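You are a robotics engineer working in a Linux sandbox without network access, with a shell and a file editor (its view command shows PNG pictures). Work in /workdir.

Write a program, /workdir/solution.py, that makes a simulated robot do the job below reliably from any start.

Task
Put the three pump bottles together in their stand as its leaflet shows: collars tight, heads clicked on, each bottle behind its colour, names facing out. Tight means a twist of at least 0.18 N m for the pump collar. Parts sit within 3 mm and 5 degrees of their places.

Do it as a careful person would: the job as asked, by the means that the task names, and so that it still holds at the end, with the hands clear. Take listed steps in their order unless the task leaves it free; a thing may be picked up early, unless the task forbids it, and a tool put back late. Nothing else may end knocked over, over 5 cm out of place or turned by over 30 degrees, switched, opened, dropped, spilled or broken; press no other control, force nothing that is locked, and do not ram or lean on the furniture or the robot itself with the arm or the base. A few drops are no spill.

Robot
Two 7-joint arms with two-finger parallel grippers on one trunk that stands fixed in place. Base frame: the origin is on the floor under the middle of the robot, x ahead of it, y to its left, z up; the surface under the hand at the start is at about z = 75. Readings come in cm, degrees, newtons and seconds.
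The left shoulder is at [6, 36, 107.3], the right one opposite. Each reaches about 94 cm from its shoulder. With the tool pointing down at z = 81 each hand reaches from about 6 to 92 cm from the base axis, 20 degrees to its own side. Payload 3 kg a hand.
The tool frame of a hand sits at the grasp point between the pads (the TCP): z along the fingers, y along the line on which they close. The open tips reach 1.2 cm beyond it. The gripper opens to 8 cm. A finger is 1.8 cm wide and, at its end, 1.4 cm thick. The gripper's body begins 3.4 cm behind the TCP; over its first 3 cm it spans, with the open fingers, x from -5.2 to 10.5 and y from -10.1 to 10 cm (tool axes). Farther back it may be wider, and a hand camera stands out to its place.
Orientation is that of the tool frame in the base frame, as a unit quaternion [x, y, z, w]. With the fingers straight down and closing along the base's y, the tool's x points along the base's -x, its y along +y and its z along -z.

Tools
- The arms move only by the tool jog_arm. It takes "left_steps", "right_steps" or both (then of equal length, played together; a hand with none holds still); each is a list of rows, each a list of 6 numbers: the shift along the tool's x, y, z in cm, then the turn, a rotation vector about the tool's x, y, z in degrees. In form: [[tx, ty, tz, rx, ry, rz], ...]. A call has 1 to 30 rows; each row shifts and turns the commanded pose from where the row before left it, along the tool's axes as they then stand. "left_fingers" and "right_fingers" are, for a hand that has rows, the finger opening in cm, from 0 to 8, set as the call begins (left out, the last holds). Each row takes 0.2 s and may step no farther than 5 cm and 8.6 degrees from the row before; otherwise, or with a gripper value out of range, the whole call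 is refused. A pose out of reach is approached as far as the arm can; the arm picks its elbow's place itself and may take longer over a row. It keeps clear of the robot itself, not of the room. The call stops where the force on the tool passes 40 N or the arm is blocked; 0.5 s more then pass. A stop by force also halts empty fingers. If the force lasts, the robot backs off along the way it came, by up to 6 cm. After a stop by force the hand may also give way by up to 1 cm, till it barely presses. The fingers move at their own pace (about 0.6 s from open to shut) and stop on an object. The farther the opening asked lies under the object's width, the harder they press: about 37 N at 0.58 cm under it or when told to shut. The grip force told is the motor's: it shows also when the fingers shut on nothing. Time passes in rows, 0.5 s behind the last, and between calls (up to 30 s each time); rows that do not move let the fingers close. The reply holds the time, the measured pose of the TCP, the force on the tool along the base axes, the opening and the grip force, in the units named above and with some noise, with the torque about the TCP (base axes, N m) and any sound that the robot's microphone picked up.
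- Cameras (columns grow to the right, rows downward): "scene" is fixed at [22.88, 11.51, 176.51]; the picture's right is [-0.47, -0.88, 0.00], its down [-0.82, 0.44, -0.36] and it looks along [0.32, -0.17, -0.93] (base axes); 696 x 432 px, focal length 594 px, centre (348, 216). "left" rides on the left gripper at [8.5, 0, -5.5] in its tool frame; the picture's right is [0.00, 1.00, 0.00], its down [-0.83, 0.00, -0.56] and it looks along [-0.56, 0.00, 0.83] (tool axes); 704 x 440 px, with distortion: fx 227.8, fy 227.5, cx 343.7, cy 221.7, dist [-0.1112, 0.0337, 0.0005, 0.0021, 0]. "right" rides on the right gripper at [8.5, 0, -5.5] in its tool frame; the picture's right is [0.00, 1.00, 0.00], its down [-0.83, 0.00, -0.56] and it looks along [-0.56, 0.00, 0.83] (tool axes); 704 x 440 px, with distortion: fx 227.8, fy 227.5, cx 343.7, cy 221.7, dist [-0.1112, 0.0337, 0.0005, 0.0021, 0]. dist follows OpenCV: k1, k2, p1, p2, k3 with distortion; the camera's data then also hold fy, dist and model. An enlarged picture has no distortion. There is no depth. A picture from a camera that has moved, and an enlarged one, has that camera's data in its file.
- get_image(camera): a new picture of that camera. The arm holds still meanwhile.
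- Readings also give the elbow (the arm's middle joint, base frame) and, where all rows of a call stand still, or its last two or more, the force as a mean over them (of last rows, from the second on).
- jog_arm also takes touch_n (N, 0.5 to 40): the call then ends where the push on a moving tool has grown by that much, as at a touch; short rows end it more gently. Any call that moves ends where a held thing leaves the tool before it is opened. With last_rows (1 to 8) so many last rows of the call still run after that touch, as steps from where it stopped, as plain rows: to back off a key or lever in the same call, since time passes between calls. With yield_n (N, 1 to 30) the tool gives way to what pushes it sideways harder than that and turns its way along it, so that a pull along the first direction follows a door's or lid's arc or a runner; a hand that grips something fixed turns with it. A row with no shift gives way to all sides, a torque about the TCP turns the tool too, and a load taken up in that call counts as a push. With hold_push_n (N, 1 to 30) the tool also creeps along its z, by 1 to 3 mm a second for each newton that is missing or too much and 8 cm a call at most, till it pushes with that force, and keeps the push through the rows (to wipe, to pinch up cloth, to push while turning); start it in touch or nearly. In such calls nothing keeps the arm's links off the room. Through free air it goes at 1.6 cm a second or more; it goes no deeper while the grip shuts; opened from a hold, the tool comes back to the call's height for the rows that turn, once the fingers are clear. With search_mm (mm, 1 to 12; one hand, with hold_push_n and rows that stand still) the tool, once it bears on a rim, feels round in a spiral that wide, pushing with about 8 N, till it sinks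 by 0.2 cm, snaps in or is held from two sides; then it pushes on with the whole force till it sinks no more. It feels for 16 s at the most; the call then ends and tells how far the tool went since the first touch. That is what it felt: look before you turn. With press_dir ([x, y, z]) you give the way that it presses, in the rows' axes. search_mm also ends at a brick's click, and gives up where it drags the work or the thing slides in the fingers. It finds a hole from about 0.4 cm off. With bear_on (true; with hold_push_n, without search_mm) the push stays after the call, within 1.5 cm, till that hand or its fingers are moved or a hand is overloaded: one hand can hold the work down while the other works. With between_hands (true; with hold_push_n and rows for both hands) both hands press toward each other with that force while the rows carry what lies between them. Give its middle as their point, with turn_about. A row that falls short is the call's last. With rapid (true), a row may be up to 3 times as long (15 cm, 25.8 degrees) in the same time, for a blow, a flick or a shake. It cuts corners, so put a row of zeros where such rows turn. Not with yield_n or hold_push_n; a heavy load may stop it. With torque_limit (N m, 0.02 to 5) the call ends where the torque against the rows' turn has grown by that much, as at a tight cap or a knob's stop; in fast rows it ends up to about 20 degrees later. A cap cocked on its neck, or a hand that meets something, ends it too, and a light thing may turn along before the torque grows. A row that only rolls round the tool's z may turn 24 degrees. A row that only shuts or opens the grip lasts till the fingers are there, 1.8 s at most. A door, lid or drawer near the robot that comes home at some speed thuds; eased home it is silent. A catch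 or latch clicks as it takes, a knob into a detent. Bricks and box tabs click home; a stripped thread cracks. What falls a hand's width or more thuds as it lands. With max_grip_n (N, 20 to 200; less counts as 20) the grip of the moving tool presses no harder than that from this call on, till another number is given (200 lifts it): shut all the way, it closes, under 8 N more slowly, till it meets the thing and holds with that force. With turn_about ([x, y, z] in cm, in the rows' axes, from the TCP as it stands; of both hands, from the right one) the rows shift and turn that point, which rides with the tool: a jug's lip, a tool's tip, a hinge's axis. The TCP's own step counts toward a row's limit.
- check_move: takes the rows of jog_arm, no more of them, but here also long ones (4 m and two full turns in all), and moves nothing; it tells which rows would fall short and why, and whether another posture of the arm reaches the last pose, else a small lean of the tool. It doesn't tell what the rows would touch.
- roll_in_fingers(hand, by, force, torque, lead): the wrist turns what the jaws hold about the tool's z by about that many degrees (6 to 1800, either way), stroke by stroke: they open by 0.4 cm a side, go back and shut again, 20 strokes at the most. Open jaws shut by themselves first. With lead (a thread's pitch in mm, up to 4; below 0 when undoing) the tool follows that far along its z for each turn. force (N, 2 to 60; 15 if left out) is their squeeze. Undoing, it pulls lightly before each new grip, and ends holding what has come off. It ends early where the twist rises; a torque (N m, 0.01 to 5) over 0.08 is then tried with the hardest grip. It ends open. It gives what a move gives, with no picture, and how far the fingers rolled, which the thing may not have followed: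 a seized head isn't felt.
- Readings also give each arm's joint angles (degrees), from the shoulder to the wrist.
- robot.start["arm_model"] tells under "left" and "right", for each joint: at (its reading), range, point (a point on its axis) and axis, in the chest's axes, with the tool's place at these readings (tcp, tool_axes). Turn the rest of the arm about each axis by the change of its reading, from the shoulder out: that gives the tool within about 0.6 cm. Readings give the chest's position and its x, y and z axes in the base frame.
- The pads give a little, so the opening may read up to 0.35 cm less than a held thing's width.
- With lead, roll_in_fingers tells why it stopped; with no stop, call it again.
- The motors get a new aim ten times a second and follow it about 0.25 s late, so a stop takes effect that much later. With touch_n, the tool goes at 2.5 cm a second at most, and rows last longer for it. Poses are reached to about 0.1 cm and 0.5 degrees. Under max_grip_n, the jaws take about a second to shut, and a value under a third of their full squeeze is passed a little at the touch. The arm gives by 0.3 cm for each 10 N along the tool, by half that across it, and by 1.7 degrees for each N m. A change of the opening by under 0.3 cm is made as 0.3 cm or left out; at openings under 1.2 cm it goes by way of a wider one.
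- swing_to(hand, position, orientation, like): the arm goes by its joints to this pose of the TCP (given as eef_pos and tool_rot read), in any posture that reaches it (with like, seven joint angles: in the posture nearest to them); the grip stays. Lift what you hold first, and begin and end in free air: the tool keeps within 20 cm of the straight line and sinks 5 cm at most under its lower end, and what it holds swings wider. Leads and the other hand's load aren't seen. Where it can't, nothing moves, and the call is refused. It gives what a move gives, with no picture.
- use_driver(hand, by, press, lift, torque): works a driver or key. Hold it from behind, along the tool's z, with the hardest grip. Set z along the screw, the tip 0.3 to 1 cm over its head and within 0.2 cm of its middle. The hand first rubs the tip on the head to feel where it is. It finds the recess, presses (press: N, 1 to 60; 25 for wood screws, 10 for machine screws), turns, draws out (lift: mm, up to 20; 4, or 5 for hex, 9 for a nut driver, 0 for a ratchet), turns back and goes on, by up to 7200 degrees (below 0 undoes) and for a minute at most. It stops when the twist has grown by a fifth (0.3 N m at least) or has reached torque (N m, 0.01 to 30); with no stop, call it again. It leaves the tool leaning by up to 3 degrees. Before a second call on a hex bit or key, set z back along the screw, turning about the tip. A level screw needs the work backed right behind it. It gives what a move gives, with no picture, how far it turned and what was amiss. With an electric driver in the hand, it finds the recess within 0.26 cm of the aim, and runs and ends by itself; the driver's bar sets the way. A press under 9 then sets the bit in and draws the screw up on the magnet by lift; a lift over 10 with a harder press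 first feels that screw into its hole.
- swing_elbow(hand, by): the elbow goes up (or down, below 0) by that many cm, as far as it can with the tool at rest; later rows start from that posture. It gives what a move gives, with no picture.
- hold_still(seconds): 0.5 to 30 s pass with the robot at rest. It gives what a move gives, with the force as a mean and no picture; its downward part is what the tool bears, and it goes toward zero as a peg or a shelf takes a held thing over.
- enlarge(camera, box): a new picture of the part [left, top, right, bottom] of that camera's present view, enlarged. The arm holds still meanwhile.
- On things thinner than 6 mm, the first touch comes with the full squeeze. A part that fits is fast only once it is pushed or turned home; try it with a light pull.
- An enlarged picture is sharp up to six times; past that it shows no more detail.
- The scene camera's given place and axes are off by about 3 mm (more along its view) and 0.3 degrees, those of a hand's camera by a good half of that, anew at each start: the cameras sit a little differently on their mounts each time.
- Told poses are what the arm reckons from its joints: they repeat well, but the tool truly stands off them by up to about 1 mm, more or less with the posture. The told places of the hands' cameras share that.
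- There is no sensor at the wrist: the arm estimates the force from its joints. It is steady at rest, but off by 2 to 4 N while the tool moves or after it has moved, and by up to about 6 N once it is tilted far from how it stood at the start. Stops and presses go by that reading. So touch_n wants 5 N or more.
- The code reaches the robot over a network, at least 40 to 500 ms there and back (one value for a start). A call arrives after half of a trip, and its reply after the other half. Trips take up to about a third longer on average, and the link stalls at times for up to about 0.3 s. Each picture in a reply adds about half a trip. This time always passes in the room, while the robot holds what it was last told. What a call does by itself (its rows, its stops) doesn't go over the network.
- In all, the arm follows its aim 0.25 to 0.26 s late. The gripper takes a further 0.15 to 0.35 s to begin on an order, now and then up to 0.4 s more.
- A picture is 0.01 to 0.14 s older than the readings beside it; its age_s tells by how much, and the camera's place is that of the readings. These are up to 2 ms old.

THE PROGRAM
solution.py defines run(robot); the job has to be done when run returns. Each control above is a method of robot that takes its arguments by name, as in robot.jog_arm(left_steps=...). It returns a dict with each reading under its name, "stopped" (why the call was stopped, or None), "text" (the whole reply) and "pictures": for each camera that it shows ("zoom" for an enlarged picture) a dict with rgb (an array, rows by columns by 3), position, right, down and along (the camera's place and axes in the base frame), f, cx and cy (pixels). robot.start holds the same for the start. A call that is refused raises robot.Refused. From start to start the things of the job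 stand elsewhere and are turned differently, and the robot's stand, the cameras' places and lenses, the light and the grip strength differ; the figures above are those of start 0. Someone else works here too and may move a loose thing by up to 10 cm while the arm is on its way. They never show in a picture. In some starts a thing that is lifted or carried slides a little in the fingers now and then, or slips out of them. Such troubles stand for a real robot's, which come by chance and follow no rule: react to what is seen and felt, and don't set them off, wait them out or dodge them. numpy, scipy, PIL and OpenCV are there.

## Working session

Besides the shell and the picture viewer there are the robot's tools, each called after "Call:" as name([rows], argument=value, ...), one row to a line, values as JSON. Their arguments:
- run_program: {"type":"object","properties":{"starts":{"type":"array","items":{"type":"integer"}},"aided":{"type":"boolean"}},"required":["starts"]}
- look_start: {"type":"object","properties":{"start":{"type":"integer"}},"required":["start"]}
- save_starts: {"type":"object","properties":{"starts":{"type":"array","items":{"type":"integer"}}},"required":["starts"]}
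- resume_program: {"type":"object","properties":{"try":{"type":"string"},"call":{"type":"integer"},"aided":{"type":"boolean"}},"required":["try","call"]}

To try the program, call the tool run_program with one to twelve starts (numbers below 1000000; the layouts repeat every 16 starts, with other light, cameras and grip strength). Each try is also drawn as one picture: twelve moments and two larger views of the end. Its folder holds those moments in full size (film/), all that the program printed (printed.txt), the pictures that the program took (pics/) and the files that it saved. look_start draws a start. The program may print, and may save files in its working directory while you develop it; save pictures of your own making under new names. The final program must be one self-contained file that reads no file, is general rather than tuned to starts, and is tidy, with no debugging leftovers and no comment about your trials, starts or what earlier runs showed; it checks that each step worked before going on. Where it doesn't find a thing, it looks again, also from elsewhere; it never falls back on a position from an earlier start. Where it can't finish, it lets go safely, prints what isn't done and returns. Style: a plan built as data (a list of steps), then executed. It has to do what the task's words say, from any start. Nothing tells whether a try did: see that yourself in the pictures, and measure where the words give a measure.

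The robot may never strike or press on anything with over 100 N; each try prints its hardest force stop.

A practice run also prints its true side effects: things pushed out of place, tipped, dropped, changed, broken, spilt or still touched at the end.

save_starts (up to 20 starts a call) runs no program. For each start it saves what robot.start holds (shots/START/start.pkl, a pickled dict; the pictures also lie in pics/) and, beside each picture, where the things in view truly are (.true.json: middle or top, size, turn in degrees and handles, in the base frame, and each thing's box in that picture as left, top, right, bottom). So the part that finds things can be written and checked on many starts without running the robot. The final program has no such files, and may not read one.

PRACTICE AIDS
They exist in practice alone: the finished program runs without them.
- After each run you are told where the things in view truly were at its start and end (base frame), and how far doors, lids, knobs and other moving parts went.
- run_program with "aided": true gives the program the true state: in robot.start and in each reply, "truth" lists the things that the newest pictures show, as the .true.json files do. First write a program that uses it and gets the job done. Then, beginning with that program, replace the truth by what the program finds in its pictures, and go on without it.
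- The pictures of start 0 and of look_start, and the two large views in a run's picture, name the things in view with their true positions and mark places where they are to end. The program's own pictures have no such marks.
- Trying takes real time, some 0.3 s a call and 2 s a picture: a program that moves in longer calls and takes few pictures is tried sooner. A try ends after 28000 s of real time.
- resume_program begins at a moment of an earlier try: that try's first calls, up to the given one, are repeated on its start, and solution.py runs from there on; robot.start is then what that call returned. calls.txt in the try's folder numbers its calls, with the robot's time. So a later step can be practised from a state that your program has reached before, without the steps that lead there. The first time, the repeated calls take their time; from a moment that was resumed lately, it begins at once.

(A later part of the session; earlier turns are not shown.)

```bash
cd /workdir && cat src/60_arm.py src/70_routes.py
```

```text
# ---------------------------------------------------------------- one arm

class Trouble(Exception):
    """Something did not go as planned."""


def heading(tool):
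    return Pose(R=tool.R @ DOWN).yaw


class Arm:
    def __init__(self, robot, side):
        self.robot, self.side, self.sign = robot, side, 1 if side == "left" else -1
        self.shoulder = np.add(robot.start["chest position"], robot.start["arm_model"][side]["point"][0])
        self.lens = robot.start["pictures"][side]
        self.rest = hand_at((42, 52 * self.sign, 110))
        self.held, self.hold, self.calibrated = None, None, False
        self.read(robot.start)
        self.aim, self.usual_joints = self.pose, self.joints
        self.mount = self.pose.inverse() @ camera_of(self.lens)

    def read(self, reply):
        self.pose = Pose(reply[f"{self.side}_eef_pos"], Rotation.from_quat(reply[f"{self.side}_tool_rot"]).as_matrix())
        self.force, self.torque, self.joints = (np.array(reply[f"{self.side}_{name}"]) for name in ("wrist_force", "torque", "joint angles"))
        self.opening, self.text = reply[f"{self.side}_grip_width"], reply["text"]
        self.gripping = reply[f"{self.side}_finger_force"] > 5
        if "left the tool" in (reply["stopped"] or ""):
            self.held = None
        return reply["stopped"]

    # ---- what it can reach and what room it takes

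    def posture(self, tool):
        """With the elbow up: the wrist's distance from the shoulder, its bend downward and sideways,
        and the way from the flange back to the wrist (in the tool frame)."""
        axis = tool.R[:, 2]
        flange = tool.p - 21 * axis - self.shoulder
        outward = unit(flange * (1, 1, 0))
        stretch = np.linalg.norm(flange - 8.8 * unit(flange - (flange @ axis) * axis))
        slope = angle_between(flange, -Z) - math.degrees(math.acos(min((stretch ** 2 + 476) / (78.6 * stretch), 1))) - 14
        lead = math.sin(math.radians(slope + 25)) * outward - math.cos(math.radians(slope + 25)) * Z
        back = unit((lead @ axis) * axis - lead)
        bend = slope - math.degrees(math.atan2(axis @ outward, -axis[2])), 90 - angle_between(axis, np.cross(Z, outward))
        return np.linalg.norm(flange + 8.8 * back), bend, back @ tool.R

    def roll(self, back):
        """How far the last joint is from the middle of its range."""
        return wrap(math.degrees(math.atan2(back[1], back[0])) + 45 * self.sign)

    def winding(self, tool):
        """The heading of a tool pose, give or take the whole turns that the last joint needs for it."""
        reach = tool.p - self.shoulder
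        about = math.degrees(math.atan2(reach[1], reach[0])) - 45 * self.sign + self.roll(self.posture(tool)[2])
        return about + wrap(heading(tool) - about)

    def strain(self, tool):
        """How awkward a tool pose is; infinite if out of reach."""
        stretch, (down, sideways), back = self.posture(tool)
        roll = abs(self.roll(back))
        if stretch > 71 or stretch < 18 or roll > 145 or tool.R[2, 2] > -0.42 or down < -10 - abs(sideways) / 3:
            return math.inf
        straight = max(20 - math.hypot(max(down, 0), sideways), -down, 0)
        return (abs(heading(tool)) / 240 + max(roll - 100, 0) / 45 + max(stretch - 66, 0) / 5 + straight / 15
                + max(-self.sign * tool.p[1], 0) / 60)

    def within_reach(self, tool):
        """The tool pose, drawn toward the shoulder if it is too far off."""
        for _ in range(3):
            tool = tool.shifted(max(self.posture(tool)[0] - 68, 0) * unit((self.shoulder - tool.p) * (1, 1, 0)))
        return tool

    def crossing(self, start, goal):
        """Poses from start to goal that roll the wrist the way that it can go."""
        first, last = self.winding(start), self.winding(goal)
        unturned = start.turned(Z, -first), goal.turned(Z, -last)
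        shares = np.linspace(0, 1, 2 + int(abs(last - first) / 35))[1:-1]
        between = [unturned[0].toward(unturned[1], share).turned(Z, first + share * (last - first)) for share in shares]
        return [start, *map(self.within_reach, between), goal]

    def bodies(self, tool, opening, load=None):
        """The hand and wrist at a tool pose, with a load given as a shape and its pose in the tool frame."""
        back = self.posture(tool)[2]
        wrist = tool @ Pose(R=np.column_stack([back, np.cross(Z, back), Z]))
        bodies = [(fingers_at(round(opening, 1)), tool), (PALM, tool), (CAMERA_HOUSING, tool), (WRIST, wrist)]
        return bodies + ([(load[0], tool @ load[1])] if load else [])

    @property
    def load(self):
        return self.held and (self.held.kind.shape, self.hold)

    def can_follow(self, poses):
        reply = self.robot.check_move(**{f"{self.side}_steps": self.rows(poses, math.inf)})
        if "fall short" in reply["text"]:
            trace("check_move", self.side, reply["text"][:300])
            return False
        return True

    # ---- moving

    def rows(self, poses, pace):
        """Rows from the present aim through some poses, none longer than `pace` cm."""
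        rows, last = [], self.aim
        for pose in poses:
            distance, angle = last.gap(pose)
            count = max(1, math.ceil(distance / pace), math.ceil(angle / (4 + pace)))
            for k in range(count):
                rows.append(last.toward(pose, k / count).inverse() @ last.toward(pose, (k + 1) / count))
            last = pose
        return [[*row.p.tolist(), *Rotation.from_matrix(row.R).as_rotvec(degrees=True).tolist()] for row in rows]

    def jog(self, poses, pace, **options):
        """Send the rows through some poses. Tells whether a touch that was asked for ended them."""
        rows = self.rows(poses, pace)
        options = {name: value for name, value in options.items() if value is not None}
        for first in range(0, len(rows), 30):
            stop = self.read(self.robot.jog_arm(**{f"{self.side}_steps": rows[first:first + 30]}, **options))
            if stop:
                trace("stop", self.side, stop[:90], self.pose.p, "for", poses[-1].p, self.force)
                self.aim = self.pose
                if "force on the tool changed" in stop:
                    return True
                raise Trouble(f"the {self.side} arm stopped: {stop}")
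        self.aim = poses[-1]
        return False

    def go(self, *poses, pace=4.5, fingers=None, touch=None):
        """Move through some poses. Tells whether a touch of so many newtons ended the move."""
        touched = self.jog(poses, pace, touch_n=touch, **{f"{self.side}_fingers": fingers})
        distance, angle = self.pose.gap(self.aim)
        if distance > 0.5 or angle > 2 or "out of reach" in self.text:
            trace("short", self.side, self.pose.p, "for", self.aim.p, angle, self.joints)
            self.aim = self.pose
            if distance > 2 or angle > 8:
                raise Trouble(f"the {self.side} arm fell short")
        return touched

    def settle(self, goal, point=(0, 0, 0), pace=1.0):
        """Bring the tool to a pose, and a point that rides with it to within the arm's play. Tells whether nothing held it back."""
        idle = self.force
        self.go(goal, goal, pace=pace)
        for _ in range(4):
            miss = goal(point) - self.pose(point)
            if np.linalg.norm(self.force - idle) > 9:
                return False
            if np.linalg.norm(miss[:2]) < 0.035 and abs(miss[2]) < 0.07 and self.pose.gap(goal)[1] < 0.6:
                break
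            self.aim = self.pose.toward(goal, 0.25)
            self.go(goal, goal)
        trace("settled", _, goal(point) - self.pose(point), self.pose.gap(goal)[1])
        return self.pose.gap(goal)[0] < 0.3

    def press(self, stride, most):
        """Push straight down stride by stride, up to a force. Yields the force after each stride."""
        start, idle = self.pose, self.force[2]
        for _ in range(30):
            pose = self.aim.shifted(0.5 * (start.p - self.pose.p) * (1, 1, 0) - stride * Z)
            self.jog([pose] * 3, 1.0)
            trace("press", self.pose.p, self.force, "snap" in self.text)
            yield self.force[2] - idle
            if self.force[2] - idle > most:
                return

    def ease(self):
        """Stop pushing, but stay."""
        self.jog([raised(self.pose, -0.05)], 0.3)

    @property
    def wandered(self):
        """Whether the elbow or the wrist has drifted far from its usual posture."""
        return np.any(np.abs(self.joints - self.usual_joints)[[0, 2, 4]] > (50, 55, 80))

    def limber_up(self):
        with suppress(self.robot.Refused):
            self.read(self.robot.swing_to(hand=self.side, position=self.rest.p.tolist(), like=self.usual_joints.tolist(),
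                                          orientation=Rotation.from_matrix(self.rest.R).as_quat().tolist()))
            trace("swung", self.side, self.pose, self.joints)
            self.aim = self.pose

    def screw(self, degrees):
        """Turn what stands between the fingers down its thread, and bring the hand back. Tells whether it met a stop."""
        before = self.joints[6]
        stop = self.read(self.robot.roll_in_fingers(hand=self.side, by=degrees, force=25, torque=0.28, lead=3))
        self.aim, back = self.pose, self.sign * (before - self.joints[6])
        trace("rolled", stop, self.pose.p, heading(self.pose), back, self.text[-120:].replace("\n", " | "))
        self.go(*(self.pose.turned(Z, share * back) for share in (1 / 3, 2 / 3, 1)))
        return bool(stop)

    def set_fingers(self, opening):
        self.go(self.aim, fingers=opening)

    # ---- looking

    def enlarge(self, box):
        picture = self.robot.enlarge(camera=self.side, box=[round(v) for v in box])["pictures"]["zoom"]
        return View(picture, self.pose @ self.mount, self.bodies(self.pose, self.opening)[:2])

    def look_at(self, points):
        """An enlarged picture that holds some points."""
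        local = (self.pose @ self.mount).inverse()(points)
        flat = (local[:, :2] / np.maximum(local[:, 2:], 1)).clip(-1.7, 1.7)
        square = (flat ** 2).sum(axis=1, keepdims=True)
        k1, k2 = self.lens.get("dist", (0, 0))[:2]
        pixels = flat * (1 + k1 * square + k2 * square ** 2) * self.lens["f"] + (self.lens["cx"], self.lens["cy"])
        size = np.array(self.lens["rgb"].shape[1::-1])
        half = size / 2 * np.clip(((np.ptp(pixels, axis=0) + 30) / size).max(), 0.2, 1)
        middle = np.clip((pixels.min(axis=0) + pixels.max(axis=0)) / 2, half, size - half)
        return self.enlarge([*(middle - half), *(middle + half)])

    def own(self, view):
        """A view of this hand's camera in the tool frame."""
        view = copy.copy(view)
        view.camera, view.screens = self.mount, [(shape, Pose()) for shape, _ in view.screens[:2]]
        return view

    def glance(self):
        """A picture of the held thing, in the tool frame."""
        return self.own(self.look_at(margin((self.pose @ self.hold)(self.held.kind.shape.points), 1.0)))

    def calibrate(self):
        """Find from the picture of the open fingers how the camera sits on the hand. Tells how well that went."""
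        lines = finger_lines(self.opening)
        view = self.own(self.look_at(self.pose(np.vstack([1.35 * lines.points, lines.points]))))
        view.screens = []
        shifts = np.array(list(product(np.arange(-0.6, 0.61, 0.05), repeat=3)))
        pose = Pose(shifts[edge_scores(lines, Pose(), shifts, [view], 2.0).argmax()])
        pose = refine(lines, pose, [view], (0.3, 0.3, 0.3, 0, 0, 0.3), frame=self.mount, reaches=(5, 3, 2.5, 2.5))
        quality = support(lines, pose, [view])
        trace("calibrated", self.side, pose, quality)
        if quality > 0.7:
            self.mount = pose.inverse() @ self.mount
        return quality > 0.7


# ---------------------------------------------------------------- choosing grips and ways

def sweep(poses, spacing):
    """Poses along a path, about `spacing` cm apart at the hand's ends."""
    yield poses[0]
    for a, b in zip(poses, poses[1:]):
        distance, angle = a.gap(b)
        count = math.ceil((distance + angle / 5) / spacing)
        yield from (a.toward(b, k / count) for k in range(1, count + 1))


def lowest(bodies):
    return min(pose(shape.points)[:, 2].min() for shape, pose in bodies)


class Router:
    """Finds clear ways for an arm with a given opening and load: up, across and down."""

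    def __init__(self, arm, obstacles, opening, load=None, skyline=0.0):
        self.arm, self.obstacles, self.opening, self.load, self.skyline = arm, obstacles, opening, load, skyline

    def room(self, poses, enough, needed=0.0):
        for pose in sweep(poses, max(enough, 1.2)):
            enough = self.obstacles.clearance(self.arm.bodies(pose, self.opening, self.load), enough)
            if enough < needed:
                break
        return enough

    def way_up(self, pose):
        """The pose, and if something hangs over it, a pose beside it from which the hand can rise."""
        needed = min(self.room([pose], 0.9), 0.8) - 0.15
        for aside in (None, -X, -Y, Y, unit(-X - Y), unit(Y - X), X):
            way = [pose] if aside is None else [pose, pose.shifted(4 * aside)]
            if self.room(way + [raised(way[-1], 20)], 1.5, needed) >= needed:
                return way
        return [pose, pose]

    def route(self, start, goal):
        """Legs, each a list of poses, from start to goal; None if there is no way."""
        if self.arm.strain(goal) == math.inf or self.room([goal], 0.3) < 0.1:
            return None
        near = start.gap(goal)[0] < 9 and start.gap(goal)[1] < 20
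        needed = min(self.room([start], 1.5), self.room([goal], 1.5)) - 0.1
        if near and self.room([start, goal], 1.5, needed) >= needed:
            return [[start, goal]]
        out, back = self.way_up(start), self.way_up(goal)
        hanging = max(pose.p[2] - lowest(self.arm.bodies(pose, self.opening, self.load)) for pose in (start, goal))
        safe = max(min(start.p[2], goal.p[2]), 0 if near else self.skyline + hanging + 1.5)
        for level in [*np.arange(safe, 114, 2.0), *np.arange(safe - 2, min(start.p[2], goal.p[2]) - 2, -2.0)]:
            across = self.arm.crossing(*(at_level(pose, max(level, pose.p[2])) for pose in (out[-1], back[-1])))
            ahead = [pose for pose in sweep(across, 6) if pose.gap(start)[0] > 3]
            if all(self.arm.strain(pose) < math.inf for pose in ahead) and self.room(across, 2.5, 1.8) >= 1.8:
                legs = [out, [out[-1], across[0]], across, [across[-1], back[-1]], back[::-1]]
                return [leg for leg in legs if len(leg) > 2 or max(leg[0].gap(leg[-1])) > 0.01]
        return None


@dataclass
class Grasp:
    """An arm's way to take a thing: `hold` is the thing's pose in the tool frame."""
    arm: Arm
    thing: Thing
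    grip: Grip
    hold: Pose
    opening: float
    cost: float = 0.0

    @property
    def tool(self):
        return self.thing.pose @ self.hold.inverse()

    @property
    def upright_tool(self):
        """The tool pose if the thing is taken to stand exactly upright."""
        upright, point = Pose(R=turn(Z, self.thing.pose.yaw)), self.hold.inverse().p
        return Pose(self.thing.pose(point) - upright(point), upright.R) @ self.hold.inverse()

    @property
    def hover(self):
        """The tool pose with the fingertips just over the thing."""
        return raised(self.tool, self.thing.points[:, 2].max() + 1.5 - lowest([(fingers_at(1.0), self.tool)]))


@dataclass
class Transfer:
    """A grasp, and the likeness of the goal (as a spin) and the height over it at which the thing is let go."""
    grasp: Grasp
    goal: Pose
    spin: Pose
    height: float = 0.0
    rim: float = 0.0

    def tool(self, goal, height, hold=None):
        return raised(goal @ self.spin, height) @ (hold or self.grasp.hold).inverse()

    @property
    def effort(self):
        arm, tool = self.grasp.arm, self.tool(self.goal, self.height)
        return self.grasp.cost + arm.strain(tool) + abs(arm.winding(tool) - arm.winding(self.grasp.tool)) / 200


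class Planner:
    def __init__(self, bench, arms):
        self.bench, self.arms = bench, arms

    def obstacles(self, arm, but=(), extra=()):
        idle = [body for other in self.arms if other is not arm for body in other.bodies(other.rest, 8.0)]
        return Obstacles(self.bench.furniture() + self.bench.bodies(but) + idle + list(extra))

    def router(self, arm, opening, load=None, but=()):
        tops = [thing.points[:, 2].max() for thing in self.bench.loose() if thing.pose and thing not in but]
        return Router(arm, self.obstacles(arm, but), opening, load, max(tops, default=0))

    @staticmethod
    def ranked(arm, grip, poses):
        """The reachable ones of some poses of a thing, as (cost, pose), easiest first."""
        costs = [(arm.strain(pose @ grip.tool) + 6 * abs((pose.R @ grip.tool.R)[2, 1]), pose) for pose in poses]
        return sorted((pair for pair in costs if pair[0] < 6), key=lambda pair: pair[0])

    def grasps(self, arm, thing, grip, extra=()):
        """The clear ways to take a thing with a grip, best first; `extra` are bodies yet to come."""
        obstacles = self.obstacles(arm, extra=extra)
        others = Obstacles(self.bench.fixtures() + self.bench.bodies([thing]) + list(extra))
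        found = []
        for cost, pose in self.ranked(arm, grip, thing.kind.likenesses(thing.pose)):
            if len(found) > 1 and cost > sorted(grasp.cost for grasp in found)[1]:
                break
            for slack in (1.6, 1.0):
                grasp = Grasp(arm, thing, grip, (pose @ grip.tool).inverse() @ thing.pose, min(grip.width + slack, 8.0))
                way = [grasp.tool, grasp.hover]
                if Router(arm, obstacles, grasp.opening).room(way, 0.3, 0.08) >= 0.08:
                    grasp.cost = cost + 1.6 - slack + 3 * (1 - Router(arm, others, grasp.opening).room(way, 1.0))
                    found.append(grasp)
                    break
        return sorted(found, key=lambda grasp: grasp.cost)

    def handiness(self, thing, extra=()):
        """The cost of the simplest grip that can take a thing."""
        grips = sorted(thing.kind.grips, key=lambda grip: grip.cost)
        return next((grip.cost for grip, arm in product(grips, self.arms) if self.grasps(arm, thing, grip, extra)), 9.0)

    def releases(self, arm, thing, grip, goal, rim, fall):
        """The clear ways to let a thing go at a goal, best first, as (pose of the thing, height)."""
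        router = Router(arm, self.obstacles(arm, [thing]), min(grip.width + 1.0, 8.0))
        for _, pose in self.ranked(arm, grip, thing.kind.likenesses(goal)):
            tool = pose @ grip.tool
            height = next((h for h in np.arange(0, fall + 0.01, 0.1) if router.room([raised(tool, h)], 0.3) >= 0.12), None)
            if height is not None and router.room([raised(tool, height), raised(tool, rim + 3)], 0.3, 0.1) >= 0.1:
                yield pose, height

    def transfers(self, thing, goal, rim=0.0, fall=0.0, dearest=3.0, extra=()):
        """The ways to bring a thing to a goal in one grip, best first."""
        options = []
        for arm, grip in product(self.arms, thing.kind.grips):
            if grip.cost < dearest and (picks := self.ranked(arm, grip, thing.kind.likenesses(thing.pose))):
                if puts := self.ranked(arm, grip, thing.kind.likenesses(goal)):
                    options.append((grip.cost + picks[0][0] + puts[0][0], arm, grip))
        for _, arm, grip in sorted(options, key=lambda option: option[0]):
            if grasps := self.grasps(arm, thing, grip, extra)[:2]:
                releases = islice(self.releases(arm, thing, grip, goal, rim, fall), 2)
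                ways = [Transfer(grasp, goal, goal.inverse() @ pose @ grip.tool @ grasp.hold, height, rim)
                        for (pose, height), grasp in product(releases, grasps)]
                yield from sorted(ways, key=lambda way: way.effort)

    def for_step(self, thing, step, extra=()):
        return self.transfers(thing, self.bench.seat(step), step.rim, max(step.fall, step.stop), extra=extra)

    def lifted(self, arm, tool, load, but=()):
        """The tool pose at which a load that was just taken has come free."""
        obstacles = self.obstacles(arm, but)
        rise = next((h for h in np.arange(2.5, 16, 1.5) if obstacles.clearance([(load[0], raised(tool, h) @ load[1])], 1) > 0.6), 2.5)
        return raised(tool, rise)

    def path(self, transfer):
        """The tool poses of a whole transfer; None if there is no clear way."""
        grasp, arm, thing = transfer.grasp, transfer.grasp.arm, transfer.grasp.thing
        load = thing.kind.shape, grasp.hold
        lifted = self.lifted(arm, grasp.tool, load, [thing])
        there = self.router(arm, grasp.opening).route(arm.aim, grasp.hover)
        back = there and self.router(arm, grasp.grip.width, load, [thing]).route(lifted, transfer.tool(transfer.goal, transfer.rim + 3))
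        if not back:
            return None
        there, back = ([pose for leg in legs for pose in leg[1:]] for legs in (there, back))
        return [*there, grasp.tool, lifted, *back, transfer.tool(transfer.goal, transfer.height)]

    def free_spots(self, thing, R, extra=()):
        """Poses at which a thing can be set down on the board with room around it, best first."""
        shape, board = thing.kind.shape, self.bench.board
        others = Obstacles(self.bench.fixtures() + self.bench.bodies([thing]) + list(extra))
        spots = []
        for x, y in product(np.arange(-13.5, 12, 2.5), np.arange(-35, 36, 2.5)):
            pose = board @ Pose((x, y, 0)) @ resting(shape, R)
            if np.all(np.abs(board.inverse()(pose(shape.points))[:, :2]) < (15.5, 39.5)):
                if (room := others.clearance([(shape, pose)], 5)) > 1.2:
                    spots.append((np.linalg.norm(pose.p[:2] - (48, 0)) / 8 - room, pose))
        chosen = []
        for _, pose in sorted(spots, key=lambda pair: pair[0]):
            if all(pose.gap(other)[0] > 4.5 for other in chosen):
                chosen.append(pose)
        return chosen

    def stagings(self, thing, step, extra=()):
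        """Transfers to free spots from which a thing can go to its seat, then any that lay it on its side."""
        kind = thing.kind
        lying = [turn(Z, yaw) @ R for R in kind.rests if abs(R[2, 2]) < 0.2 for yaw in (180, 90, 270, 0)]
        for R in [np.eye(3)] if kind.stands else lying:
            for spot in self.free_spots(thing, R, extra)[:8 if kind.stands else 3]:
                was, thing.pose = thing.pose, spot
                useful = next(self.for_step(thing, step, extra), None)
                thing.pose = was
                if useful:
                    yield from islice(self.transfers(thing, spot, fall=0.5, dearest=9), 6)
        for R in lying:
            for spot in self.free_spots(thing, R, extra)[:2]:
                yield from islice(self.transfers(thing, spot, fall=0.5, dearest=9), 4)
```

```bash
cd /workdir && cat lg.sh && cat dev/rec.py && cat dev/tools.py && ls runs | tail -20 && df -h . | tail -1
```

```text
#!/bin/bash
# lg.sh run [pattern]: the trace without routes and settles
grep -v -E '\] (route|settled|press) ' runs/$1/log.txt | grep -E "${2:-.}" | sed -e 's/stopped in row/row/; s/the force on the tool changed by as much as was asked; the c/TOUCH/' | cut -c1-${W:-210}


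# ---- development harness (not part of the final program)
import pickle as _pickle, sys as _sys, time as _time, traceback as _tb
class _Rec:
    def __init__(s,robot):
        s._r=robot; s.start=robot.start; s.Refused=robot.Refused; s._f=open('replies.pkl','wb'); s.n=0; s.truth=robot.start.get('truth'); s._dump('start',{},robot.start)
    def _dump(s,name,kw,r):
        q=dict(r); q['pictures']={k:{a:b for a,b in v.items() if a!='rgb'} for k,v in r.get('pictures',{}).items()}
        _pickle.dump((name,kw,q),s._f); s._f.flush()
    def __getattr__(s,name):
        def call(**kw):
            r=getattr(s._r,name)(**kw); s.n+=1; s._dump(name,kw,r); _STATE['n']=s.n; _STATE['t']=r.get('time_s',_STATE['t'])
            if r.get('truth') is not None: _STATE['truth']=r['truth']
            if name=='enlarge': _STATE['pic']+=1
            return r
        return call
_STATE=dict(n=0,t=0,truth=[],pic=0)
_LOG=None
def trace(*a):
    global _LOG
    if _LOG is None: _LOG=open('log.txt','w',buffering=1)
    np.set_printoptions(precision=2,suppress=True,linewidth=200,legacy='1.25')
    print(f"[{_STATE['n']} p{_STATE['pic']} {_STATE['t']:.0f}s]",*[f'{x:.2f}' if isinstance(x,float) else (f'<{x.p} yaw {x.yaw:.1f} lean {x.lean:.1f}>' if isinstance(x,Pose) else x) for x in a],file=_LOG)
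_run=run
def run(robot):
    t=_time.process_time()
    try: _run(_Rec(robot))
    except Exception:
        trace(_tb.format_exc()); raise
    trace('cpu',_time.process_time()-t)
_NAMES={'amber bottle':'refill bottle','cream bottle':'refill bottle','blue bottle':'refill bottle','drip tray':'drip tray','name strip':'name strip'}
def compare(kind,pose):
    c=pose(kind.shape.middle); tt=[t for t in _STATE['truth'] or [] if t['name']==_NAMES.get(kind.name,'pump '+kind.name)]
    if not tt: return ''
    t=min(tt,key=lambda t:np.linalg.norm(c-t['centre'])); e=c-t['centre']
    return f"[vs truth {e.round(2)} yaw {t['yaw']+90:.0f} tilt {t['tilt']}]" if np.linalg.norm(e)<3 else ''
def sketch(views,items,label):
    ims=[]
    for v in views[-2:]:
        im=np.clip(v.rgb[...,::-1]*min(2.5,130/v.rgb.mean()),0,255).astype(np.uint8).copy()
        for shape,pose in items:
            e=edges_of(shape,pose,v,9)
            for p,o in zip(e.pixels,e.outline): cv2.circle(im,tuple((p*16).round().astype(int)),22,(0,0,255) if o else (0,255,0),-1,cv2.LINE_AA,4)
        ims.append(cv2.resize(im,(704,440)))
    _STATE['k']=_STATE.get('k',0)+1
    cv2.imwrite(f"k{_STATE['k']:03d}_p{_STATE['pic']}_{label.replace(' ','_')}.jpg",np.hstack(ims),[1,80])
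_view_init=View.__init__
def _vi(s,picture,camera,screens=()):
    _view_init(s,picture,camera,screens); s.index=picture.get('index',_STATE['pic'])
View.__init__=_vi
def _shape_id(sh):
    for k,v in globals().items():
        if v is sh and k.isupper(): return k
    for k,v in enumerate(FIXTURES):
        if v is sh: return f'FIXTURES[{k}]'
    return f'fingers_at({2*sh.solids[0].points[:,1].min():.1f})'
def _P(p): return None if p is None else (p.p.copy(),p.R.copy())
def _B(bs): return [(_shape_id(s),_P(p)) for s,p in bs]
def _V(vs): return [dict(index=v.index,camera=_P(v.camera),screens=_B(v.screens)) for v in vs]
_CASES=[]
def _case(**k):
    if not _CASES: _CASES.append(open('cases.pkl','wb'))
    k['truth']=_STATE['truth']; k['n']=_STATE['n']; _pickle.dump(k,_CASES[0]); _CASES[0].flush()
_relocate=Job.relocate
def _rl(s,thing,views,**kw):
    _case(what='relocate',kind=thing.kind.name,pose=_P(thing.pose),views=_V(views),others=_B(s.bench.bodies([thing])+s.bench.fixtures()),kw=kw,caller=_sys._getframe(1).f_code.co_name)
    return _relocate(s,thing,views,**kw)
Job.relocate=_rl
_refit=Job.refit_hold
def _rf(s,arm,view,**k):
    _case(what='hold',kind=arm.held.kind.name,hold=_P(arm.hold),nominal=_P(s.way_back.grasp.hold),tool=_P(arm.pose),mount=_P(arm.mount),views=_V(view),opening=arm.opening,own=True)
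    return _refit(s,arm,view,**k)
Job.refit_hold=_rf
_SF=[]
def _state(job,tag):
    b=job.bench
    if not _SF: _SF.append(open('states.pkl','wb'))
    _pickle.dump(dict(tag=tag,n=_STATE['n'],board=_P(b.board),things=[_P(t.pose) for t in b.things],placed={PLAN.index(k):b.things.index(t) for k,t in b.placed.items()},
        arms=[(_P(a.aim),a.opening,a.joints) for a in job.arms]),_SF[0]); _SF[0].flush()
_do=Job.do
def _do2(s,step):
    _state(s,('do',PLAN.index(step)))
    try: return _do(s,step)
    except Trouble as t:
        _state(s,('trouble',PLAN.index(step),str(t))); raise
Job.do=_do2
import json,glob,os,sys
import numpy as np, cv2
np.set_printoptions(precision=3, suppress=True, linewidth=170)
def load_src(upto=99):
    g={'__name__':'sol'}
    import types; m=types.ModuleType('sol'); sys.modules['sol']=m
    src=''.join(open(f).read() for f in sorted(glob.glob('/workdir/src/*.py')) if int(os.path.basename(f)[:2])<=upto)
    open('/tmp/sol_cat.py','w').write(src)
    m.trace=m.sketch=m.compare=lambda *a:None
    exec(compile(src,'/tmp/sol_cat.py','exec'),m.__dict__); return m
def pic(path):
    d=json.load(open(path[:-4]+'.json')); d['rgb']=cv2.imread(path)[...,::-1].copy(); return d
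def draw(S,view,items,gain=1.0,up=1):
    im=np.clip(view.rgb[...,::-1]*gain,0,255).astype(np.uint8).copy()
    if up!=1: im=cv2.resize(im,None,fx=up,fy=up,interpolation=cv2.INTER_CUBIC)
    for shape,pose in items:
        e=S.edges_of(shape,pose,view)
        for p,o in zip(e.pixels,e.outline):
            cv2.circle(im,tuple((((p+.5)*up-.5)*16).round().astype(int)),14,(0,0,255) if o else (0,255,0),-1,cv2.LINE_AA,4)
    return im
def sheet(ims,out,cols=2,scale=1):
    h=max(i.shape[0] for i in ims);w=max(i.shape[1] for i in ims);rows=-(-len(ims)//cols)
    s=np.zeros((h*rows,w*cols,3),np.uint8)
    for k,i in enumerate(ims): s[k//cols*h:k//cols*h+i.shape[0],k%cols*w:k%cols*w+i.shape[1]]=i
    if scale!=1: s=cv2.resize(s,None,fx=scale,fy=scale,interpolation=cv2.INTER_AREA)
    cv2.imwrite(out,s)
import pickle
def replies(run):
    out=[];f=open(f'/workdir/runs/{run}/replies.pkl','rb'); zs=iter(sorted(glob.glob(f'/workdir/runs/{run}/pics/*_zoom.png'),key=lambda p:int(os.path.basename(p).split('_')[0])))
    while True:
        try: name,kw,r=pickle.load(f)
        except (EOFError,pickle.UnpicklingError): break
        if name=='enlarge': r['pictures']['zoom']['path']=next(zs,None)
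        out.append((name,kw,r))
    return out
def loaded(r):
    z=dict(r['pictures']['zoom']); z['rgb']=cv2.imread(z['path'])[...,::-1].copy(); return z
022_start40
022_start42
023_start48
023_start49
023_start50
023_start51
023_start52
023_start53
023_start54
023_start55
023_start56
023_start57
023_start58
023_start59
024_start65
024_start70
024_start72
024_start73
024_start76
024_start79
/dev/vda        252G  3.8G   78G   5% /
```

```bash
cd /workdir && cat dev/scene.py dev/cases.py dev/calls.py dev/sum.py dev/ed.py; ls runs/024_start70; ls runs/024_start70/* | head -30
```

```text
import sys,pickle; sys.path.insert(0,'/workdir/dev')
from tools import *
S=load_src(80); Pose=S.Pose
class Fake:
    class Refused(Exception): pass
    def __init__(s):
        s.start=pickle.load(open('/workdir/runs/022_start32/replies.pkl','rb'))[2]
        for k in('left','right'): s.start['pictures'][k]['rgb']=np.zeros((440,704,3))
    def check_move(s,**k): return {'text':''}
def job0():
    j=S.Job(Fake())
    for a in j.arms: a.aim=a.pose=a.rest; a.opening=8.0
    return j
def synth(bx,by,upto,loose=()):
    j=job0(); b=j.bench; b.board=Pose((bx,by,76.2)); b.stand.pose=b.board@Pose((8.26,0,0))
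    for st in S.PLAN[:upto]:
        t=b.loose(st.kind)[0]; t.pose=b.seat(st); b.placed[st]=t
    for kind,pose in loose:
        next(t for t in b.loose(kind) if not t.pose).pose=pose
    return j
def states(run):
    out=[];h=open(f'/workdir/runs/{run}/states.pkl','rb')
    while True:
        try: out.append(pickle.load(h))
        except Exception: return out
def P(x): return None if x is None else Pose(*x)
def from_state(st):
    j=job0(); b=j.bench; b.board=P(st['board'])
    for t,p in zip(b.things,st['things']): t.pose=P(p)
    b.placed={S.PLAN[k]:b.things[v] for k,v in st['placed'].items()}
    for a,(aim,o,q) in zip(j.arms,st['arms']): a.aim=a.pose=P(aim); a.opening=o; a.joints=q
    return j
def at(x,y,z=76.2,yaw=0): return Pose((x,y,z),S.turn(S.Z,yaw))
def why(j,thing,step):
    pl=j.planner; goal=j.bench.seat(step)
    for arm in j.arms:
        for g in thing.kind.grips:
            if g.cost>=3: continue
            pk=pl.ranked(arm,g,thing.kind.likenesses(thing.pose)); pt=pl.ranked(arm,g,thing.kind.likenesses(goal))
            gr=pl.grasps(arm,thing,g) if pk else []; rl=list(S.islice(pl.releases(arm,thing,g,goal,step.rim,max(step.fall,step.stop)),2)) if pt else []
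            print(arm.side,'cost %.1f'%g.cost,g.tool.p.round(1),'picks',[round(c,1) for c,_ in pk[:2]],'puts',[round(c,1) for c,_ in pt[:2]],'grasps',len(gr),'releases',[round(h,1) for _,h in rl])
import json
def truth(n):
    d=json.load(open(f'/workdir/shots/{n%16}/pics/000_scene.true.json')); return d['things']
def layout(n,upto=0):
    """a job with the true layout n, steps before `upto` done"""
    T=truth(n); ch=[t for t in T if t['name']=='pump chamber']; c=np.mean([t['centre'] for t in ch],0)
    bx,by=c[0]-10.5,c[1]+25; loose=[]; bott=[S.AMBER,S.CREAM,S.BLUE]
    K={'pump chamber':S.CHAMBER_KIND,'pump spring':S.SPRING_KIND,'pump piston':S.PISTON_KIND,'drip tray':S.TRAY_KIND,'name strip':S.STRIP_KIND}
    for t in T:
        k=bott.pop(0) if t['name']=='refill bottle' else K.get(t['name'])
        if k:
            R=S.turn(S.Z,t['yaw']+90)@S.turn(S.Y,t['tilt']); loose.append((k,Pose(np.array(t['centre'])-R@k.shape.middle,R)))
    for i in(-1,0,1):
        loose+=[(S.COLLAR_KIND,at(bx+1.5,by-25+7.5*i)),(S.HEAD_KIND,at(bx-7,by-25+7.5*i))]
    used=[st.kind for st in S.PLAN[:upto]]; keep=[]
    for k,p in loose:
        if k in used: used.remove(k)
        else: keep.append((k,p))
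    return synth(bx,by,upto,keep)
from scene import *
def load(run):
    R=replies(run); Z=[r for n,k,r in R if n=='enlarge']; out=[];h=open(f'/workdir/runs/{run}/cases.pkl','rb')
    while True:
        try: c=pickle.load(h); c['Z']=Z; c['run']=run; out.append(c)
        except Exception: return out
def bodies(L): return [(eval(n,vars(S)),P(p)) for n,p in L]
def views(c): return [S.View(loaded(c['Z'][v['index']-1]),P(v['camera']),bodies(v['screens'])) for v in c['views']]
KINDS={k.name:k for k in S.KIT}
_N={'amber bottle':'refill bottle','cream bottle':'refill bottle','blue bottle':'refill bottle','drip tray':'drip tray','name strip':'name strip'}
def true_of(c,pose):
    kind=KINDS[c['kind']]; m=pose(kind.shape.middle); tt=[t for t in c['truth'] or [] if t['name']==_N.get(kind.name,'pump '+kind.name)]
    if not tt: return None
    t=min(tt,key=lambda t:np.linalg.norm(m-t['centre'])); return t if np.linalg.norm(m-t['centre'])<1.5 else None
import sys,pickle,numpy as np
from scipy.spatial.transform import Rotation as Rot
np.set_printoptions(precision=2,suppress=True,linewidth=220)
run,a,b=sys.argv[1],int(sys.argv[2]),int(sys.argv[3]); names=sys.argv[4:]
h=open(f'/workdir/runs/{run}/replies.pkl','rb'); n=-1; last={}; lp={}
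while n<b:
    name,kw,r=pickle.load(h); n+=1
    ch=[]
    for k,t in enumerate(r.get('truth') or []):
        if not any(x in t['name'] for x in names): continue
        key=(t['name'],tuple(t['centre']),t['yaw'],t['tilt'])
        old=last.get('all',[])
        if n>=a and not any(o[0]==key[0] and np.linalg.norm(np.subtract(o[1],key[1]))<0.15 and abs(o[2]-key[2])<2 and abs(o[3]-key[3])<2 for o in old): ch.append(f"{t['name'].split()[-1]} {t['centre']} y{t['yaw']:.0f} t{t['tilt']:.0f}")
    if r.get('truth'): last['all']=[(t['name'],tuple(t['centre']),t['yaw'],t['tilt']) for t in r['truth']]
    if n<a or 'left_eef_pos' not in r: continue
    s=kw.get('hand') or ('left' if 'left_steps' in kw else 'right')
    R=Rot.from_quat(r[s+'_tool_rot']).as_matrix()
    print(n,f"{r['time_s']:.0f}s",name[:4],s[0],len(kw.get(s+'_steps',[])),'T' if kw.get('touch_n') else ' ',np.array(r[s+'_eef_pos']),'ax',R[:2,2],'F',np.array(r[s+'_wrist_force']),'w',r[s+'_grip_width'],'STOP' if r['stopped'] else '',r['text'][r['text'].index('heard'):][:30] if 'heard' in r['text'] else '',' | '.join(ch))
import sys,re,glob
for run in sorted(glob.glob(f'/workdir/runs/{sys.argv[1]}*')):
    L=open(run+'/log.txt').read().split('\n'); out=[]; cur=None
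    for l in L:
        if '] STEP' in l: cur=[l.split('STEP ')[1].replace('put in the ','').replace('tighten the ','').replace('click on the ','').replace(' bottle','').replace(' (left)','L').replace(' (middle)','M').replace(' (right)','R'),0,'']; out.append(cur)
        elif cur is None: continue
        elif '] inserted' in l: cur[1]+=1
        elif '] stage' in l: cur[2]+=' STAGE'
        elif '] CHECK' in l:
            m=re.search(r'<\[(.*?)\] yaw \S+ lean (\S+)> spin (\S+)',l); v=[float(x) for x in m[1].split()]; d=sum(x*x for x in v)**.5
            if d>0.22 or float(m[2])>2.5 or abs(float(m[3]))>2.5: cur[2]+=f' d{d:.2f}/l{m[2]}/s{float(m[3]):.0f}'
        elif '] TROUBLE' in l: cur[2]+=' !'+l.split(']')[0][1:].split()[0]+' '+re.sub(r'^.*?TROUBLE (put in|tighten|click on) the \w+( bottle| tray| strip)?( \(\w+\))? ','',l)[:45]
    print(run.split('/')[-1],L[-2][:40],'; '.join(f"{a}{'x%d'%b if b>1 else ''}{c}" for a,b,c in out if b>1 or c)[:int(sys.argv[2]) if len(sys.argv)>2 else 600])
def sub(path, old, new, cnt=1):
    path='/workdir/src/'+path if '/' not in path else path
    s=open(path).read()
    assert s.count(old)>=1, (path, old)
    assert cnt==0 or s.count(old)==1, ('ambiguous',path,old)
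    open(path,'w').write(s.replace(old,new))
def between(path, a, b, new):
    """replace from marker a up to (not including) marker b"""
    path='/workdir/src/'+path if '/' not in path else path
    s=open(path).read(); i=s.index(a); j=s.index(b,i+1) if b else len(s)
    open(path,'w').write(s[:i]+new+s[j:])
calls.txt
cases.pkl
film
film.png
k001_p14_amber_bottle.jpg
k002_p18_held_amber_bottle.jpg
k003_p18_stand.jpg
k004_p20_stand.jpg
k005_p20_amber_bottle.jpg
k006_p22_cream_bottle.jpg
k007_p26_held_cream_bottle.jpg
k008_p26_stand.jpg
k009_p28_stand.jpg
k010_p28_cream_bottle.jpg
k011_p30_blue_bottle.jpg
k012_p34_held_blue_bottle.jpg
k013_p34_stand.jpg
k014_p36_stand.jpg
k015_p36_blue_bottle.jpg
k016_p38_chamber.jpg
k017_p42_held_chamber.jpg
k018_p42_amber_bottle.jpg
k019_p44_amber_bottle.jpg
k020_p44_chamber.jpg
k021_p46_chamber.jpg
k022_p50_held_chamber.jpg
k023_p50_cream_bottle.jpg
k024_p52_cream_bottle.jpg
k025_p52_cream_bottle.jpg
k026_p52_chamber.jpg
k027_p54_chamber.jpg
k028_p58_held_chamber.jpg
k029_p58_blue_bottle.jpg
k030_p60_blue_bottle.jpg
k031_p60_chamber.jpg
k032_p62_spring.jpg
k033_p66_held_spring.jpg
k034_p66_chamber.jpg
k035_p68_chamber.jpg
k036_p70_spring.jpg
k037_p74_held_spring.jpg
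k038_p74_chamber.jpg
k039_p76_chamber.jpg
k040_p78_chamber.jpg
k041_p96_spring.jpg
k042_p100_held_spring.jpg
k043_p100_chamber.jpg
k044_p104_held_spring.jpg
k045_p104_chamber.jpg
k046_p104_chamber.jpg
k047_p122_cream_bottle.jpg
k048_p122_chamber.jpg
log.txt
pics
printed.txt
replies.pkl
solution.py
states.pkl
runs/024_start70/calls.txt
runs/024_start70/cases.pkl
runs/024_start70/film.png
runs/024_start70/k001_p14_amber_bottle.jpg
runs/024_start70/k002_p18_held_amber_bottle.jpg
runs/024_start70/k003_p18_stand.jpg
runs/024_start70/k004_p20_stand.jpg
runs/024_start70/k005_p20_amber_bottle.jpg
runs/024_start70/k006_p22_cream_bottle.jpg
runs/024_start70/k007_p26_held_cream_bottle.jpg
runs/024_start70/k008_p26_stand.jpg
runs/024_start70/k009_p28_stand.jpg
runs/024_start70/k010_p28_cream_bottle.jpg
runs/024_start70/k011_p30_blue_bottle.jpg
runs/024_start70/k012_p34_held_blue_bottle.jpg
runs/024_start70/k013_p34_stand.jpg
runs/024_start70/k014_p36_stand.jpg
runs/024_start70/k015_p36_blue_bottle.jpg
runs/024_start70/k016_p38_chamber.jpg
runs/024_start70/k017_p42_held_chamber.jpg
runs/024_start70/k018_p42_amber_bottle.jpg
runs/024_start70/k019_p44_amber_bottle.jpg
runs/024_start70/k020_p44_chamber.jpg
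runs/024_start70/k021_p46_chamber.jpg
runs/024_start70/k022_p50_held_chamber.jpg
runs/024_start70/k023_p50_cream_bottle.jpg
runs/024_start70/k024_p52_cream_bottle.jpg
runs/024_start70/k025_p52_cream_bottle.jpg
runs/024_start70/k026_p52_chamber.jpg
runs/024_start70/k027_p54_chamber.jpg
```

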